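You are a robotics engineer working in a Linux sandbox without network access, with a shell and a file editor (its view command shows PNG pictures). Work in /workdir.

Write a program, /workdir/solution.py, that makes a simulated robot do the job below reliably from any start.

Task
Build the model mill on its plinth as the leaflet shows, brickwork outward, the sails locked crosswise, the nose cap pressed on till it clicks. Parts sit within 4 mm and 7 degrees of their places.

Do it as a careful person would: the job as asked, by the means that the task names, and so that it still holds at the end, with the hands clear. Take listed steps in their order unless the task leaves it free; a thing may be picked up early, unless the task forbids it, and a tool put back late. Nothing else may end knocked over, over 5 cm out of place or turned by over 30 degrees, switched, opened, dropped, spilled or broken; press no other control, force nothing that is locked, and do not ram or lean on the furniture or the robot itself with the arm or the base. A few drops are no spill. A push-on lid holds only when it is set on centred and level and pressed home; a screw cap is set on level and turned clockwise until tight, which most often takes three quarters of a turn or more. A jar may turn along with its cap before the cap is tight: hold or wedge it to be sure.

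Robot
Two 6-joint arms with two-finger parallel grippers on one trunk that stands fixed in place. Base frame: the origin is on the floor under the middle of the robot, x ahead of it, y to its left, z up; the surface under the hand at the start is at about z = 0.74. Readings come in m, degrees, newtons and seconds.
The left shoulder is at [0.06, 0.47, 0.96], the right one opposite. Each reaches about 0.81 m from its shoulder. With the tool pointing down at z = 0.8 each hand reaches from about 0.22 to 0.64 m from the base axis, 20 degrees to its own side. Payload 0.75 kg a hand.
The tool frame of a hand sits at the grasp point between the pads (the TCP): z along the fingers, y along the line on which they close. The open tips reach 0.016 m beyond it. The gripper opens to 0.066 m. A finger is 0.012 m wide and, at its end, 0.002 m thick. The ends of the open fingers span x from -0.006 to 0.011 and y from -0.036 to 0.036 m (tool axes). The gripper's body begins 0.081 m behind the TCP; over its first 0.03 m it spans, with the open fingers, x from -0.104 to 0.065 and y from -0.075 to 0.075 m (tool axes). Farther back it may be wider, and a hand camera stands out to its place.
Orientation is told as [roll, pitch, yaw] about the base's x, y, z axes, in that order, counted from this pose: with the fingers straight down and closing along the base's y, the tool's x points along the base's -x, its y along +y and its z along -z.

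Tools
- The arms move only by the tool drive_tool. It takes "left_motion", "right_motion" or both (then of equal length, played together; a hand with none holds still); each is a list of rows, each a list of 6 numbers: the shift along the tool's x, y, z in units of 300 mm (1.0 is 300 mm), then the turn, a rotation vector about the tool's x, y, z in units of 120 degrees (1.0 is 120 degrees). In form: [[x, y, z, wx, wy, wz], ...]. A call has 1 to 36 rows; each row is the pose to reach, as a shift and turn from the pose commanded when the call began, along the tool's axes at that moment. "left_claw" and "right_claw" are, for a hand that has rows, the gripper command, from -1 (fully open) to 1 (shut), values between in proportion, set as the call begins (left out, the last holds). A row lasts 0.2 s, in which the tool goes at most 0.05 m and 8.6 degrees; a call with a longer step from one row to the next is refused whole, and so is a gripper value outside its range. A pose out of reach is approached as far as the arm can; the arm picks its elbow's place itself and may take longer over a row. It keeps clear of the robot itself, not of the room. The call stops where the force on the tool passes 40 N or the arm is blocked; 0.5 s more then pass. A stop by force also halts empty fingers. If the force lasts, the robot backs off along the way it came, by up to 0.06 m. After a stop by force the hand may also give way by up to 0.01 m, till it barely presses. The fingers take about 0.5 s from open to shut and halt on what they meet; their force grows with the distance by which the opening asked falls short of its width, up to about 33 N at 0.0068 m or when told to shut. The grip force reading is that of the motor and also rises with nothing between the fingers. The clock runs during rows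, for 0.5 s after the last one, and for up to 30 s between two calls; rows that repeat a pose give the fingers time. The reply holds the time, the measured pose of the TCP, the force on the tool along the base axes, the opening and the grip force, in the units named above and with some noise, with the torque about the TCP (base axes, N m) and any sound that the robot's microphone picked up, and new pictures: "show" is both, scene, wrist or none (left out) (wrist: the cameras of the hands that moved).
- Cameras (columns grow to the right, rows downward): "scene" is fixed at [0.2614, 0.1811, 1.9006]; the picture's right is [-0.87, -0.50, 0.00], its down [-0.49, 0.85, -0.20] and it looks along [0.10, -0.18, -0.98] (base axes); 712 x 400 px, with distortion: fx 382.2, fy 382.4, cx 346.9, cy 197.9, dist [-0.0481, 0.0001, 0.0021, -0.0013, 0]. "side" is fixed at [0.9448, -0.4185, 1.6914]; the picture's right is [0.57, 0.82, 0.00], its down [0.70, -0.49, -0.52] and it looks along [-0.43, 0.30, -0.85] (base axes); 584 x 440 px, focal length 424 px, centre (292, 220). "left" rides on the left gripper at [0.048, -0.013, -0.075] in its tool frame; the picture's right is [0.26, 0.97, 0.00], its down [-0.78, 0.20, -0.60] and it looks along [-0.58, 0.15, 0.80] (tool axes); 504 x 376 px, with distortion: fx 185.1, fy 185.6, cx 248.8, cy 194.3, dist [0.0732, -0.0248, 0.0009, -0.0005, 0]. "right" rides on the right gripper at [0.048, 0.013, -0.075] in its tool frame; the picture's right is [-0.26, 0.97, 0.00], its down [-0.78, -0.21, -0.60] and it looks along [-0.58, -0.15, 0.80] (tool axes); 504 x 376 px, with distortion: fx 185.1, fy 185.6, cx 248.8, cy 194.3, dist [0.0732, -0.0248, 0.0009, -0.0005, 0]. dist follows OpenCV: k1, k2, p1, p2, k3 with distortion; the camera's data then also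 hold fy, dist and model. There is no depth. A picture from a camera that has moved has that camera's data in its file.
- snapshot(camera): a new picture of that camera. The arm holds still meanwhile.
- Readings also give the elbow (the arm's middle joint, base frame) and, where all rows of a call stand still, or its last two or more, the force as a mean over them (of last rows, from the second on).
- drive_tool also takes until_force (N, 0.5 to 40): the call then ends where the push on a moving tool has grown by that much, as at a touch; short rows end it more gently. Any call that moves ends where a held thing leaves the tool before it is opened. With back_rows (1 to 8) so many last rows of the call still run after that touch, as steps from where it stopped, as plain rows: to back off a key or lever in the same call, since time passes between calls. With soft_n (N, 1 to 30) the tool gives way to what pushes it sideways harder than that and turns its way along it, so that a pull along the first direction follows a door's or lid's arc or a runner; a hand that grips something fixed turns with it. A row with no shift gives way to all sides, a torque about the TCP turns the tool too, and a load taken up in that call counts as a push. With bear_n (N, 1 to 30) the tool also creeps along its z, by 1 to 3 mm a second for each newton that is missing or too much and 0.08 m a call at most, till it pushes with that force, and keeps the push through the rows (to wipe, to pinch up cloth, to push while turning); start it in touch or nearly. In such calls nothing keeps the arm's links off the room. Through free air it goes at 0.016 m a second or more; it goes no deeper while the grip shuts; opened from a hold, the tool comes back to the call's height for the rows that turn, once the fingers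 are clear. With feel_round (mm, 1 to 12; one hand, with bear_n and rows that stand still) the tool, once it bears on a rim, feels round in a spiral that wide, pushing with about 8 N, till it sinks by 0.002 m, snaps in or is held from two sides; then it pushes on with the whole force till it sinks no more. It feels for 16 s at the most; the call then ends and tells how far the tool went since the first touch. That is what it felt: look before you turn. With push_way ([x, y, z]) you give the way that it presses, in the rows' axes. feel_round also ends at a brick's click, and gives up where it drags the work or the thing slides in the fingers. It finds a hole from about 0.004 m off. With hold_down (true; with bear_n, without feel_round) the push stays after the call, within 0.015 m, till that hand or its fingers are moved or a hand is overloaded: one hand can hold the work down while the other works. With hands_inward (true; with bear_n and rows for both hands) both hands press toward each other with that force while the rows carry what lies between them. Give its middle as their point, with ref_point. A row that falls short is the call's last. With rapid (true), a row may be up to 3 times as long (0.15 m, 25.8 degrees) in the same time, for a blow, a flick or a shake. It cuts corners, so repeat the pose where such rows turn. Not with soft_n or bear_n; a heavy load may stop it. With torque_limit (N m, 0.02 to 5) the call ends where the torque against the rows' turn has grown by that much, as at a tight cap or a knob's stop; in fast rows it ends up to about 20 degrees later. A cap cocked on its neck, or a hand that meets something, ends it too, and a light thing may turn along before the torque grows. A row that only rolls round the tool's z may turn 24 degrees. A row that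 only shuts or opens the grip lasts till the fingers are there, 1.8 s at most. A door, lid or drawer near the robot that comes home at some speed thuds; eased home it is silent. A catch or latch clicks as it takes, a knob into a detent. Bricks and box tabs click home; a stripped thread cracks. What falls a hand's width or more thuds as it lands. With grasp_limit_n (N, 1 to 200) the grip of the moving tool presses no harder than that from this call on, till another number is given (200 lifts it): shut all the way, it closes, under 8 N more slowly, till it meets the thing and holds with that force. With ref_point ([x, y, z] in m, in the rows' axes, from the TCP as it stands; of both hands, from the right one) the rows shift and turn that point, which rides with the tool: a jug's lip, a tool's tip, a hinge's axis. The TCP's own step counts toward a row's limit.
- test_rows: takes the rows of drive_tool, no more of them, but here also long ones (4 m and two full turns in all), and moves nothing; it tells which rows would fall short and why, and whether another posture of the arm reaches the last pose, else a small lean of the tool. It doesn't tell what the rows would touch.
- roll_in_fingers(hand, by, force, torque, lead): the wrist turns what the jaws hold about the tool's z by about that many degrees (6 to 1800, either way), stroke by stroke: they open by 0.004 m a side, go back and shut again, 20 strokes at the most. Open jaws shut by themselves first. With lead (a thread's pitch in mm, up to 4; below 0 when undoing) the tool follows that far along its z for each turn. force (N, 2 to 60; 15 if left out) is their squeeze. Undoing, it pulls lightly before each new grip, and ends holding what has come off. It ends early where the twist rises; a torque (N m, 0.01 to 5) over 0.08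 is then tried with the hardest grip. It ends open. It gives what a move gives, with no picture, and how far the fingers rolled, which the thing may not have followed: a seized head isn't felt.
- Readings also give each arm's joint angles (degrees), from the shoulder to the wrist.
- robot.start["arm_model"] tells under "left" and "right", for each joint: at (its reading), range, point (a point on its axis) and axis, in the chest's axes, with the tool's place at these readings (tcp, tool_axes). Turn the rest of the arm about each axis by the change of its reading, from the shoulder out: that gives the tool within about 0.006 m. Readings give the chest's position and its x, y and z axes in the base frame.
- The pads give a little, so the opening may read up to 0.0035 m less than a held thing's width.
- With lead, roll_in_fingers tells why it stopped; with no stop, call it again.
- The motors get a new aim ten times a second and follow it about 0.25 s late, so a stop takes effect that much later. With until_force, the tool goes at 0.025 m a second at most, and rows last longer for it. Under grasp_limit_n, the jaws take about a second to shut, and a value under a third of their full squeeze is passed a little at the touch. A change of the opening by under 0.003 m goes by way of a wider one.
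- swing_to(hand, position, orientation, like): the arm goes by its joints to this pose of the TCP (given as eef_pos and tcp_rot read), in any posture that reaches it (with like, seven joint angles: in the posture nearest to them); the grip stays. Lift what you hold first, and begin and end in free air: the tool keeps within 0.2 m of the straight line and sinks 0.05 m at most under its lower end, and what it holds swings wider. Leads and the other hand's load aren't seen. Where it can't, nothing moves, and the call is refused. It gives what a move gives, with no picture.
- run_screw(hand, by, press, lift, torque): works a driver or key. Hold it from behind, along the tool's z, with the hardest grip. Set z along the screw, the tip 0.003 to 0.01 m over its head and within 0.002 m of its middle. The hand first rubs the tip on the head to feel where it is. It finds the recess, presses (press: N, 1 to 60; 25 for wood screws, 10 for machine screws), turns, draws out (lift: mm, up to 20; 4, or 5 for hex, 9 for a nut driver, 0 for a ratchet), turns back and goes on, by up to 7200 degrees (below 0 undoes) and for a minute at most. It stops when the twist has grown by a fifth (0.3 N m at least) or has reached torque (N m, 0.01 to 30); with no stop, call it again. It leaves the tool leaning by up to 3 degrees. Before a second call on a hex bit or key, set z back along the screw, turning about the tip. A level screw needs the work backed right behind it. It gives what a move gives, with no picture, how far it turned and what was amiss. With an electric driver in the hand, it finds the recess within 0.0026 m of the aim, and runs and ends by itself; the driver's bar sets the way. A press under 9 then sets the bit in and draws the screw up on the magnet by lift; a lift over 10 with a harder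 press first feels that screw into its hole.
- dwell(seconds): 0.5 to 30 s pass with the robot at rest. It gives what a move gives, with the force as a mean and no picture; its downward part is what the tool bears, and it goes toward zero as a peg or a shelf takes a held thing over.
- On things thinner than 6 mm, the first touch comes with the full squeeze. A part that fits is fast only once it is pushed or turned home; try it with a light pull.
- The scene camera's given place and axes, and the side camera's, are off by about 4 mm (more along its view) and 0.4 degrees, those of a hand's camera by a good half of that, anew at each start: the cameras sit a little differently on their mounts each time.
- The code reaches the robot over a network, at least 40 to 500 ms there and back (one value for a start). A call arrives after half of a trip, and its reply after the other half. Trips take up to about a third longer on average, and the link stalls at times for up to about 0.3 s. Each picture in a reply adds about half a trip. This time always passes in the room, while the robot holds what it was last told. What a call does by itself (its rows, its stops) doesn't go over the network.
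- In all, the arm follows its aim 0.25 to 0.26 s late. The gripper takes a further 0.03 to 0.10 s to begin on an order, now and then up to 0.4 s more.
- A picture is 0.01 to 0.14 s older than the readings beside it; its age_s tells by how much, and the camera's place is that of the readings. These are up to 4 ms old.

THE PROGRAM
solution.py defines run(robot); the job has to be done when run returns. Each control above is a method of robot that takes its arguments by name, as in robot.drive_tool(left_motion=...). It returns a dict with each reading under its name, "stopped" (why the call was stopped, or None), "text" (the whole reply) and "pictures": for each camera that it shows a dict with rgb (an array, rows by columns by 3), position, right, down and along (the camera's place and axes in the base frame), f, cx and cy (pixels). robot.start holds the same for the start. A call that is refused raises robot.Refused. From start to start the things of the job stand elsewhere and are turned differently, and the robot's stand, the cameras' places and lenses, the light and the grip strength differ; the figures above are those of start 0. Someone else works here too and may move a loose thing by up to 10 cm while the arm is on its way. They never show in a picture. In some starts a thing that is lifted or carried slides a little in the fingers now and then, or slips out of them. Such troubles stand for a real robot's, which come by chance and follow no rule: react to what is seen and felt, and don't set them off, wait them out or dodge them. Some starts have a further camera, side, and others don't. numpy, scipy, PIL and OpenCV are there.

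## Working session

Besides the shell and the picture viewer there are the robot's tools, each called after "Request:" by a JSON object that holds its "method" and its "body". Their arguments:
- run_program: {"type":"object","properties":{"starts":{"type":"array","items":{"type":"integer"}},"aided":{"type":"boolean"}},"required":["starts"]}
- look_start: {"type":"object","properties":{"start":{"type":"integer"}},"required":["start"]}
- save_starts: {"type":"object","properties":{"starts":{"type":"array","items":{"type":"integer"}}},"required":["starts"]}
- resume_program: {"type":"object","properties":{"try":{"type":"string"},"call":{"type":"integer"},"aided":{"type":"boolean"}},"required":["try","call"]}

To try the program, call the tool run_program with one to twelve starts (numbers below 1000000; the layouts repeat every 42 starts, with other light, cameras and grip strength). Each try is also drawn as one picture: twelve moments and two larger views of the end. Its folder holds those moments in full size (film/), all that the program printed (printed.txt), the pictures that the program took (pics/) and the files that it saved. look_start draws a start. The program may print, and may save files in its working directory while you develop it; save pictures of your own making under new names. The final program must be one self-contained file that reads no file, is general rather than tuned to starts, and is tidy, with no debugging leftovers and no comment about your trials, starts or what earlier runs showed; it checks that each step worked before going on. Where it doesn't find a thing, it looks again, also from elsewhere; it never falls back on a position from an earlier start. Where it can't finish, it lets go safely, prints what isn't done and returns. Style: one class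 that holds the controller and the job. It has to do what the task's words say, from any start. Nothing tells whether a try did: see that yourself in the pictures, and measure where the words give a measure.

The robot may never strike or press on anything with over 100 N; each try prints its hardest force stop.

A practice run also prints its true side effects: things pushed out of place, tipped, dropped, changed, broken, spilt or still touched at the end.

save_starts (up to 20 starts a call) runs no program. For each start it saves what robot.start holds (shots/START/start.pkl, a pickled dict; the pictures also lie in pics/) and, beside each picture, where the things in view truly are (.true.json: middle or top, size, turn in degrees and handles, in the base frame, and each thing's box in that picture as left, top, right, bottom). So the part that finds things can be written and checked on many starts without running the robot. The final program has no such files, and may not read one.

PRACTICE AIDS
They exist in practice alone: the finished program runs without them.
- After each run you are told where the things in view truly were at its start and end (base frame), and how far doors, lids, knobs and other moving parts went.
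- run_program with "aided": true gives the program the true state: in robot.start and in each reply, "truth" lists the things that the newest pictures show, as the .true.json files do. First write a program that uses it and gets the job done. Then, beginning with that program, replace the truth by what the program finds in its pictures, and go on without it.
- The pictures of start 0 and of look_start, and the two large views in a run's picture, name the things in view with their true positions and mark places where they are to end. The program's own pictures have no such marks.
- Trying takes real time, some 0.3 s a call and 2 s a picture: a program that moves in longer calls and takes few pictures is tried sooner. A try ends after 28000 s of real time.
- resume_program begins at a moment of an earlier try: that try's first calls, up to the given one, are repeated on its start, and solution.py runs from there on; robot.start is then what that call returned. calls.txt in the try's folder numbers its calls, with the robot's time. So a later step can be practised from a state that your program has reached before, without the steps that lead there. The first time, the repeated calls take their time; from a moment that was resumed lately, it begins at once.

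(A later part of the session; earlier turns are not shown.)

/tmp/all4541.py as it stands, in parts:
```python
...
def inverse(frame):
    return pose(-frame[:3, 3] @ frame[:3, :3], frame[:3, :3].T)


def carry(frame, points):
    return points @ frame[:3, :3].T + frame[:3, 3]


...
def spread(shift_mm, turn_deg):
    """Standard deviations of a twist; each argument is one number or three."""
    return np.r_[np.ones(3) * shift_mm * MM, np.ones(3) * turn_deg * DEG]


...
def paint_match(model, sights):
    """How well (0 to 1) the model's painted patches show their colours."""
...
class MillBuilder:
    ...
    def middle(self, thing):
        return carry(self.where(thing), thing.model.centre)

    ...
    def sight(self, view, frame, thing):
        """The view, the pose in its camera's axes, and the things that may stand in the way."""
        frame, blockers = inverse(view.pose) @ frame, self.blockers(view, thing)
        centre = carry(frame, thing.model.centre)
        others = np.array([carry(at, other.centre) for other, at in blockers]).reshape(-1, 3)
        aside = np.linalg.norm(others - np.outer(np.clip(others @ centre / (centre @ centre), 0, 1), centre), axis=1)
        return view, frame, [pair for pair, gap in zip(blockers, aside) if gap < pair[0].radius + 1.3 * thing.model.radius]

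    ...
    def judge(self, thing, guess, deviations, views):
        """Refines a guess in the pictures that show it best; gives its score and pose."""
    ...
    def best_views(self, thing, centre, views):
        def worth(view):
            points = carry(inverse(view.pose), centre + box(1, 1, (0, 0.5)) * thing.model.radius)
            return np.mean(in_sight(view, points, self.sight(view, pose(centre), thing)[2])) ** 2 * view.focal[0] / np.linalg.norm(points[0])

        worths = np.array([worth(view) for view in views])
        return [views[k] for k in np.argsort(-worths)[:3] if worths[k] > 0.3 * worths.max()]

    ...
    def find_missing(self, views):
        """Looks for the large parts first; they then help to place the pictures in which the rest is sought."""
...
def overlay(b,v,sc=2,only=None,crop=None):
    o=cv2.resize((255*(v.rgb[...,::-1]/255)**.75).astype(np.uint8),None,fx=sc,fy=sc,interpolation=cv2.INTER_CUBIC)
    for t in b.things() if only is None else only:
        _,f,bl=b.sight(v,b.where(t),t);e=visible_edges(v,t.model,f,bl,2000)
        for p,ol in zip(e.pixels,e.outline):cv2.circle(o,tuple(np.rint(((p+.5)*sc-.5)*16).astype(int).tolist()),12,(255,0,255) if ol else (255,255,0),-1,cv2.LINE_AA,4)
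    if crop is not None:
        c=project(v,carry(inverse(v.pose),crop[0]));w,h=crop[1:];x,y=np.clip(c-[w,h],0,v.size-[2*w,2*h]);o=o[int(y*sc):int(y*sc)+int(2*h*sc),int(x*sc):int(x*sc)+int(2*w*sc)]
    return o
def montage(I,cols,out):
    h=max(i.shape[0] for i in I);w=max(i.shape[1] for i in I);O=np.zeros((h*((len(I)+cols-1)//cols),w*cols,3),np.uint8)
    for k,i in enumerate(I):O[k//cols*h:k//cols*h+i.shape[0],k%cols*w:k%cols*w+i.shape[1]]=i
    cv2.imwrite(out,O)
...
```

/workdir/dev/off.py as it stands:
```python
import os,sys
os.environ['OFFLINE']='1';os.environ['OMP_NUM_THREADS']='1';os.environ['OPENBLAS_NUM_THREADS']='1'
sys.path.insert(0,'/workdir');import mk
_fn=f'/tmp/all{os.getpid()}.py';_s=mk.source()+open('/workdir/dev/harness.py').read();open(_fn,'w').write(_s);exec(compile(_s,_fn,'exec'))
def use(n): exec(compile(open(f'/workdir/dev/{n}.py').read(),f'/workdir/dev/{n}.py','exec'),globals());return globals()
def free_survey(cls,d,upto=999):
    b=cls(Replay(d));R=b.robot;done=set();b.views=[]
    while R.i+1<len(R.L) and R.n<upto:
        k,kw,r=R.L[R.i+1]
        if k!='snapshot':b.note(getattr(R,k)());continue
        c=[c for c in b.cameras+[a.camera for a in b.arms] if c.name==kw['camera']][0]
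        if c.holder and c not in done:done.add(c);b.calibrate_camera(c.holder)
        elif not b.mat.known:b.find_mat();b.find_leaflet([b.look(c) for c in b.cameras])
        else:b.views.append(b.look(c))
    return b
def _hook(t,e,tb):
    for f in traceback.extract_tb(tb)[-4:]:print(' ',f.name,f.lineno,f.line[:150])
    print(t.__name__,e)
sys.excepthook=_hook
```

View /workdir/start0/pics/000_side.png

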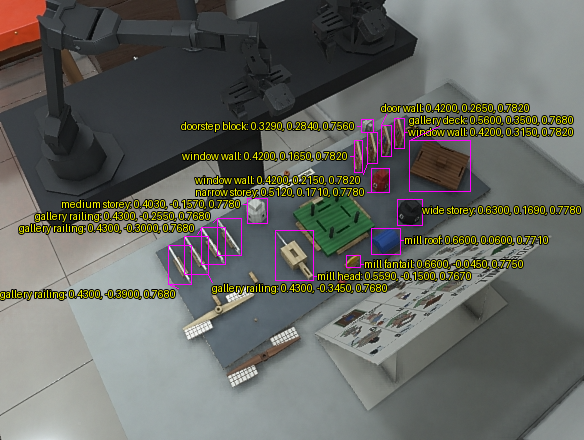

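```bash
cd /workdir; cat runs/016_start513/log.txt | cut -c1-170 | sed -n 28,130p; ls runs tmp | tr '\n' ' '; df -h . | tail -1
```

```text
[67 t119 c6]   look r mat:.69
[69 t121 c6]   look r mat:.72
[71 t125 c6]   look r mat:.73
[73 t128 c21]   look s plin:.86 mat:.76 darksail:.88 lighsail:.87 deck:.81 head:.84 leftrail:.88 backrail:.87 fronrail:.87
[73 t128 c21]   look s plin:.81 mat:.85 lighsail:.76 darksail:.89 deck:.78 head:.88 righrail:.70 fronrail:.67 backrail:.62
[73 t128 c21]   look l plin:.79 mat:.80 leftwall:.95 head:.85 righwall:.89 doorwall:.89 darksail:.79
[73 t128 c21]   look l plin:.79 mat:.77 deck:.87 widestor:.70 roof:.85 narrstor:.81
[73 t128 c21]   look l mat:.81 plin:.81 deck:.90 backwall:.68 doorwall:.85 narrstor:.83 righwall:.87 widestor:.78 leftwall:.77
[73 t128 c21]   look l mat:.82 deck:.89
[73 t128 c22]   look l mat:.87 backwall:.83 deck:.85 doorwall:.92
[73 t128 c22]   look l mat:.85 deck:.86 righwall:.88 backwall:.88 leftwall:.85 narrstor:.77 widestor:.87
[73 t128 c22]   look l mat:.72 righwall:.93 doorwall:.89 leftwall:.89 backwall:.90 narrstor:.81
[73 t128 c22]   look l mat:.62 doorwall:.87 backwall:.91 deck:.82
[73 t128 c22]   look l mat:.75
[73 t128 c22]   look r plin:.85 mat:.77 head:.85 leftrail:.77 backrail:.61 darksail:.78 medistor:.86 fronrail:.61
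[73 t128 c22]   look r plin:.83 mat:.83 head:.77 lighsail:.83 darksail:.83 leftrail:.72 backrail:.50
[73 t128 c22]   look r mat:.82 plin:.94 darksail:.90 lighsail:.87 head:.85 backrail:.89 leftrail:.76
[73 t128 c22]   look r mat:.83 lighsail:.86 righrail:.82 fronrail:.78 darksail:.73
[73 t128 c22]   look r mat:.88 righrail:.81 fronrail:.80 backrail:.71 lighsail:.96
[73 t128 c22]   look r mat:.92 lighsail:.90 darksail:.79 head:.85 leftrail:.96 backrail:.81 fronrail:.66 righrail:.74 medistor:.87
[73 t128 c22]   look r mat:.75 lighsail:.82 leftrail:.81 backrail:.77 fronrail:.77 righrail:.74 head:.88 medistor:.86
[73 t128 c22]   look r mat:.82 lighsail:.85 backrail:.92 leftrail:.82 fronrail:.77 righrail:.78
[73 t128 c22]   look r mat:.70 righrail:.79 fronrail:.83
[73 t128 c25] STEP back window wall
[73 t128 c25]  take left back window wall cost 0.7 w 6 slant 0 at [ 0.  0. 41.] dir [-0.5   0.   -0.87]
[76 t154 c26]   look l mat:.84 doorwall:.90 righwall:.89 leftwall:.70 backwall:.90
[79 t157 c26]   look l mat:.82 doorwall:.88 righwall:.83 leftwall:.65 backwall:.88
[81 t159 c26]   look l mat:.83 doorwall:.89 righwall:.78 leftwall:.76 backwall:.87
[84 t163 c26]   look l mat:.82 doorwall:.90 righwall:.84 leftwall:.79 backwall:.76
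[84 t163 c26]  took gap 4.8 4.8 [-1.4 -0.1  0.2 -0.1 -0.  -0.1]
[88 t176 c27]   look r mat:.92 widestor:.86 narrstor:.79 roof:.75 fant:.81 plin:.81 backwall:.80
[89 t176 c27]   look l mat:.88 head:.81 roof:.41 medistor:.80 plin:.85 backwall:.79
[91 t179 c27]   look r mat:.93 widestor:.86 narrstor:.84 roof:.74 fant:.78 plin:.82 backwall:.71
[92 t179 c27]   look l mat:.91 roof:.77 head:.71 medistor:.80 plin:.83 backwall:.79
[95 t184 c27]   lined [ 0.3  0.  49.1  0.   0.  -0. ] F [-0.7, 0.6, -1.1] gap 4.8
[96 t186 c27]   pushed [ 0.5  0.6 41.4  0.1 -0.1 -0.1] F [-3.3, 3.3, -0.4] gap 4.8
[98 t188 c27]   look r mat:.94 widestor:.85 narrstor:.85 roof:.79 fant:.84 plin:.78 backwall:.79
[99 t188 c27]   look l mat:.92 roof:.83 fant:.84 medistor:.79 plin:.82 backwall:.81
[103 t194 c28]   lined [-0.7  0.2 13.6 -0.1 -0.  -0.1] F [1.6, -1.3, -1.2] gap 4.8
[104 t196 c28]   pushed [ 0.3  0.5  6.7  0.1  0.1 -0.2] F [-4.7, 3.8, -2.0] gap 4.8
[105 t198 c28]   home [-0.2 -0.   1.6  0.   0.1 -0.2] F [-8.9, 6.8, 1.4] gap 4.8
[107 t199 c28]   look r mat:.94 widestor:.81 narrstor:.86 roof:.65 fant:.76 plin:.79 backwall:.92
[108 t199 c28]   look l mat:.92 roof:.82 fant:.83 medistor:.79 plin:.81 backwall:.82
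[108 t199 c28]   seen [ 0.1 -0.1  2.4  0.3  0.4 -0.3] F [-5.2, 5.3, -1.4] gap 4.8
[112 t205 c28]   look r mat:.92 widestor:.84 narrstor:.80 roof:.83 fant:.76 plin:.79 backwall:.95
[113 t205 c28]   look l mat:.92 roof:.71 medistor:.77 fant:.85 plin:.84 backwall:.93
[113 t205 c28]   left [-0.4 -0.1  0.7 -0.   0.3 -0.2]
[113 t205 c28] STEP right window wall
[113 t205 c29]  take left left window wall cost 1.7 w 6 slant -9 at [ 0.  0. 41.] dir [ 0.49  0.16 -0.86]
[118 t220 c29]   look l plin:.80 mat:.81 righwall:.86 doorwall:.86 deck:.87 head:.68 leftwall:.89
[120 t222 c29]   look l plin:.66 mat:.81 righwall:.81 doorwall:.81 deck:.91 head:.66 leftwall:.87
[122 t224 c29]   look l plin:.64 mat:.84 righwall:.77 deck:.90 doorwall:.80 head:.55 leftwall:.82
[125 t228 c30]   look l plin:.77 mat:.85 righwall:.85 deck:.88 doorwall:.84 head:.81 leftwall:.74
[125 t228 c30]  took gap 5.8 5.1 [ 0.7 -0.3 -0.7  8.9  1.6  0.1]
[130 t242 c30]   look r mat:.89 head:.89 backwall:.91 medistor:.82 plin:.79 leftwall:.82
[131 t242 c30]   look l mat:.92 head:.90 backwall:.97 darksail:.83 widestor:.86 roof:.83 plin:.82 leftwall:.81
[136 t249 c31]   look r mat:.90 head:.92 backwall:.92 medistor:.83 plin:.75 leftwall:.74
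[137 t249 c31]   look l mat:.93 head:.89 backwall:.96 darksail:.82 widestor:.87 roof:.86 plin:.82 leftwall:.85
[141 t256 c31]   lined [ 0.1 -1.2 49.2 -0.2 -0.  -0.1] F [4.1, -7.1, 0.0] gap 5.1
[142 t257 c31]   pushed [ 1.4 -1.5 47.1 -0.3 -0.5  0.1] F [-1.9, 4.6, 0.7] gap 5.1
[146 t261 c31]   look r mat:.91 head:.91 backwall:.92 medistor:.83 plin:.78 leftwall:.79
[147 t261 c31]   look l mat:.92 head:.90 backwall:.96 darksail:.80 widestor:.88 roof:.83 plin:.83 leftwall:.82
[151 t268 c31]   lined [ 0.2  0.7 50.5 -0.1  0.1 -0.1] F [-2.9, 5.7, -0.5] gap 5.1
[152 t270 c31]   pushed [ 1.9 -1.9 46.8 -0.5 -0.7 -0.2] F [-0.9, 2.4, 1.8] gap 5.1
[154 t271 c32]   look r mat:.92 head:.91 backwall:.91 medistor:.83 plin:.79 leftwall:.79
[155 t271 c32]   look l mat:.93 head:.89 backwall:.95 darksail:.81 widestor:.87 roof:.83 plin:.84 leftwall:.81
[159 t278 c32]   lined [-0.6 -0.3 46.9  0.1  0.2 -0.3] F [6.5, -11.8, -0.1] gap 5.1
[160 t280 c32]   pushed [-0.1  0.8 42.4  0.3  0.2  0.1] F [-5.1, 8.9, -0.8] gap 5.1
[162 t281 c32]   look r mat:.90 head:.91 backwall:.92 medistor:.82 righwall:.79 doorwall:.81 plin:.69 leftwall:.81
[163 t281 c32]   look l mat:.85 head:.86 backwall:.89 darksail:.78 widestor:.86 plin:.84 leftwall:.83
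[167 t288 c32]   lined [ 0.4  0.2 15.9  0.1  0.   0.1] F [2.1, -5.0, -0.1] gap 5.1
[168 t290 c32]   pushed [ 1.5  0.1 11.8  0.  -0.5 -0. ] F [-0.8, -0.5, 2.5] gap 5.2
[170 t291 c32]   look r mat:.90 head:.91 backwall:.92 medistor:.84 righwall:.84 doorwall:.78 plin:.70 leftwall:.74
[171 t291 c33]   look l mat:.86 head:.87 backwall:.87 darksail:.79 widestor:.85 plin:.84 leftwall:.85
[173 t295 c33]   lined [ 0.5 -0.1 14.2 -0.1  0.1  0.1] F [5.7, -10.2, -1.2] gap 5.1
[174 t297 c33]   pushed [ 0.3 -0.4  9.8 -0.1 -0.3 -0.1] F [1.2, -2.8, 0.8] gap 5.1
[176 t298 c33]   look r mat:.89 head:.91 backwall:.91 medistor:.84 righwall:.80 doorwall:.79 plin:.73 leftwall:.81
[177 t298 c33]   look l mat:.88 head:.87 backwall:.89 darksail:.80 widestor:.85 plin:.84 leftwall:.83
[181 t305 c33]   lined [ 0.3 -1.8 14.1 -0.3  0.1 -0.3] F [3.8, -8.4, -0.3] gap 5.1
[182 t307 c33]   pushed [ 0.8 -1.3 12.8 -0.1 -0.3  0. ] F [-6.0, 12.2, -0.1] gap 5.1
[187 t312 c33]   look r mat:.87 head:.91 backwall:.92 medistor:.84 righwall:.71 doorwall:.78 plin:.70 leftwall:.81
[188 t312 c34]   look l mat:.90 head:.87 backwall:.90 darksail:.80 widestor:.87 plin:.82 leftwall:.82
[192 t319 c34]   lined [-0.3  0.  13.3 -0.1 -0.1 -0. ] F [3.0, -6.1, -1.0] gap 5.1
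[193 t321 c34]   pushed [ 1.  -1.9 12.  -0.3 -0.7 -0.1] F [5.4, -9.8, 4.5] gap 5.1
[196 t324 c34]   look r mat:.87 head:.91 backwall:.93 medistor:.83 righwall:.76 doorwall:.81 plin:.70 leftwall:.80
[197 t324 c34]   look l mat:.81 head:.86 backwall:.91 darksail:.72 widestor:.86 plin:.81 leftwall:.83
[200 t329 c34]   lined [-0.4  0.3 14.  -0.   0.2  0.2] F [2.5, -5.3, -0.2] gap 5.1
[201 t331 c34]   pushed [-0.7  0.2  4.2 -0.1 -0.   0.1] F [6.3, -8.7, -0.9] gap 5.1
[202 t333 c34]   home [ 0.2  0.2  1.   0.  -0.2  0.1] F [-2.8, 7.9, 0.4] gap 5.1
[204 t334 c34]   look r mat:.89 head:.91 backwall:.94 medistor:.83 righwall:.73 doorwall:.77 plin:.73 leftwall:.91
[205 t334 c35]   look l mat:.93 head:.83 backwall:.89 darksail:.74 widestor:.86 plin:.84 leftwall:.89
[205 t334 c35]   seen [-0.8 -0.2  0.8 -0.6  0.1  0.1] F [1.7, -2.5, -1.4] gap 5.1
[209 t340 c35]   look r mat:.88 head:.91 backwall:.93 medistor:.81 righwall:.86 doorwall:.83 plin:.70 leftwall:.89
[210 t340 c35]   look l mat:.91 head:.82 backwall:.89 darksail:.61 widestor:.87 deck:.78 plin:.84 leftwall:.91
[210 t340 c35]   left [-0.1 -0.   0.6  0.1 -0.1  0.1]
[210 t340 c35] END ['back window wall', 'right window wall'] 237
runs: 002_start1 005_start9 006_start9 008_start513 009_start177 009_start345 009_start471 009_start513 010_start2 010_start513 011_start0 012_start0 012_start9 013_start0 013_start9 014_start0 015_start0 015_start10 015_start12 015_start2 015_start3 015_start31 015_start36 015_start7 016_start36 016_start513 017_start513 018_start513  tmp: a.png an.py an2.py an3.py an4.py b.png ba.pkl col.py e.py e2.py errs.py f.py h.py j.py l.py l0.png l1.png lay.py lst.py mt.pkl n.py o0.png o1 o1.png o2 o2.png o3.png o4.png o5.png ortho.py p.py pl.py pl2.py poses.pkl s1.py s1.sh s2.py s3.py s4.py sharp.py st0.pkl st1.pkl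 st10.pkl st11.pkl st12.pkl st13.pkl st14.pkl st15.pkl st16.pkl st17.pkl st18.pkl st19.pkl st2.pkl st20.pkl st21.pkl st22.pkl st23.pkl st24.pkl st25.pkl st26.pkl st27.pkl st28.pkl st29.pkl st3.pkl st30.pkl st31.pkl st32.pkl st33.pkl st34.pkl st35.pkl st36.pkl st37.pkl st38.pkl st39.pkl st4.pkl st40.pkl st41.pkl st5.pkl st6.pkl st7.pkl st8.pkl st9.pkl sv0.pkl sv10.pkl sv12.pkl sv2.pkl sv3.pkl sv31.pkl sv36.pkl sv7.pkl t.py u v w /dev/vda        252G  2.6G   79G   4% /
```

```bash
cd /workdir; cat tmp/lay.py | head -40; cat > tmp/q.py <<'E'
import sys;sys.path.insert(0,'/workdir/dev')
import off
from off import *
b=free_survey(MillBuilder,'runs/016_start36',75)
V=b.views
b.find_missing(V)
for t in b.parts: print(t.name,t.known,round(t.score,2),(carry(inverse(b.mat.value),b.middle(t))*1e3).round())
t=b.parts[3];t.known=False
for h in t.holders:
    g=b.mat.value@h;print((h[:3,3]*1e3).round(),[round(b.judge(p,g,spread(1.5,1.5),V)[0],2) for p in (t,)],round(paint_match(t.model,[b.sight(v,g,t) for v in V]),2))
bv=b.best_views(t,carry(b.mat.value@t.holders[-1],t.model.centre),V)
montage([overlay(b,v,1.5) for v in bv+b.best_views(t,carry(b.mat.value,np.array([0,-.39,0])),V)[:1]],2,'tmp/a.png')
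E
python3 tmp/q.py
```

```text
import sys;sys.path.insert(0,'/workdir/dev')
import off
from off import *
import kin
class Still:
    def __init__(s,n):s.start=pickle.load(open(f'shots/{n}/start.pkl','rb'))
    def snapshot(s,camera):return s.start
if __name__=='__main__':
  for s in map(int,sys.argv[1:]):
    b=MillBuilder(Still(s));b.find_mat();b.find_leaflet([b.look(c) for c in b.cameras]);V=[b.look(c) for c in b.cameras];b.find_missing(V)
    T=kin.truth(s);o=[x for x in T if x['name']=='door wall'];o=o[0]['centre']-np.array([-.105,.27,.031]) if o else np.zeros(3)
    out=[f'{short(p)[:4]}({",".join(str(int(v)) for v in carry(inverse(b.mat.value),b.middle(p))[:2]*1e3)})' if p.known else short(p)[:4]+'?' for p in b.parts if p.name in('ring','nose cap','dark sail')]
    out+=[f'{x["name"].replace("mill ","").replace("gallery ","")[:4]}({",".join(str(int(v)) for v in (x["centre"]-o)[:2]*1e3)})' for x in T if x['name'] in('mill head','mill roof','mill fantail','gallery deck','wide storey')]
    print(s,(o[:2]*1e3).round().astype(int),len(b.cameras),*out);save_state(b,f'tmp/st{s}.pkl')
back window wall True 0.94 [-105.  220.   31.]
right window wall True 0.93 [-105.  320.   31.]
door wall True 0.86 [-105.  270.   32.]
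left window wall True 0.67 [-105.  170.   32.]
doorstep True 0.6 [-186.  398.    3.]
deck True 0.81 [-23. 459.  11.]
back railing True 0.93 [ -95. -295.   17.]
left railing True 0.89 [ -95. -250.   17.]
right railing True 0.86 [ -95. -340.   17.]
front railing True 0.83 [ -95. -385.   17.]
wide storey True 0.78 [115. 165.  28.]
medium storey True 0.77 [-115. -122.   28.]
narrow storey True 0.76 [ 14. 125.  28.]
head True 0.83 [  33. -145.   16.]
fantail True 0.93 [135. -40.  25.]
roof True 0.75 [138.  15.  19.]
ring True 0.83 [-125.   80.    6.]
dark sail True 0.88 [ 224. -273.    0.]
light sail True 0.83 [   1. -378.   11.]
nose cap True 0.86 [-152.  125.    9.]
[-105.  170.   12.] [np.float64(0.56)] 1
[-105.  170.   12.] [np.float64(0.23)] 0.0
[-105.  220.   12.] [0] 1
[-105.  220.   12.] [0] 0.0
[-105.  270.   12.] [0] 0.0
[-105.  270.   12.] [0] 0.01
[-105.  320.   12.] [0] 1
[-105.  320.   12.] [0] 0.0
```

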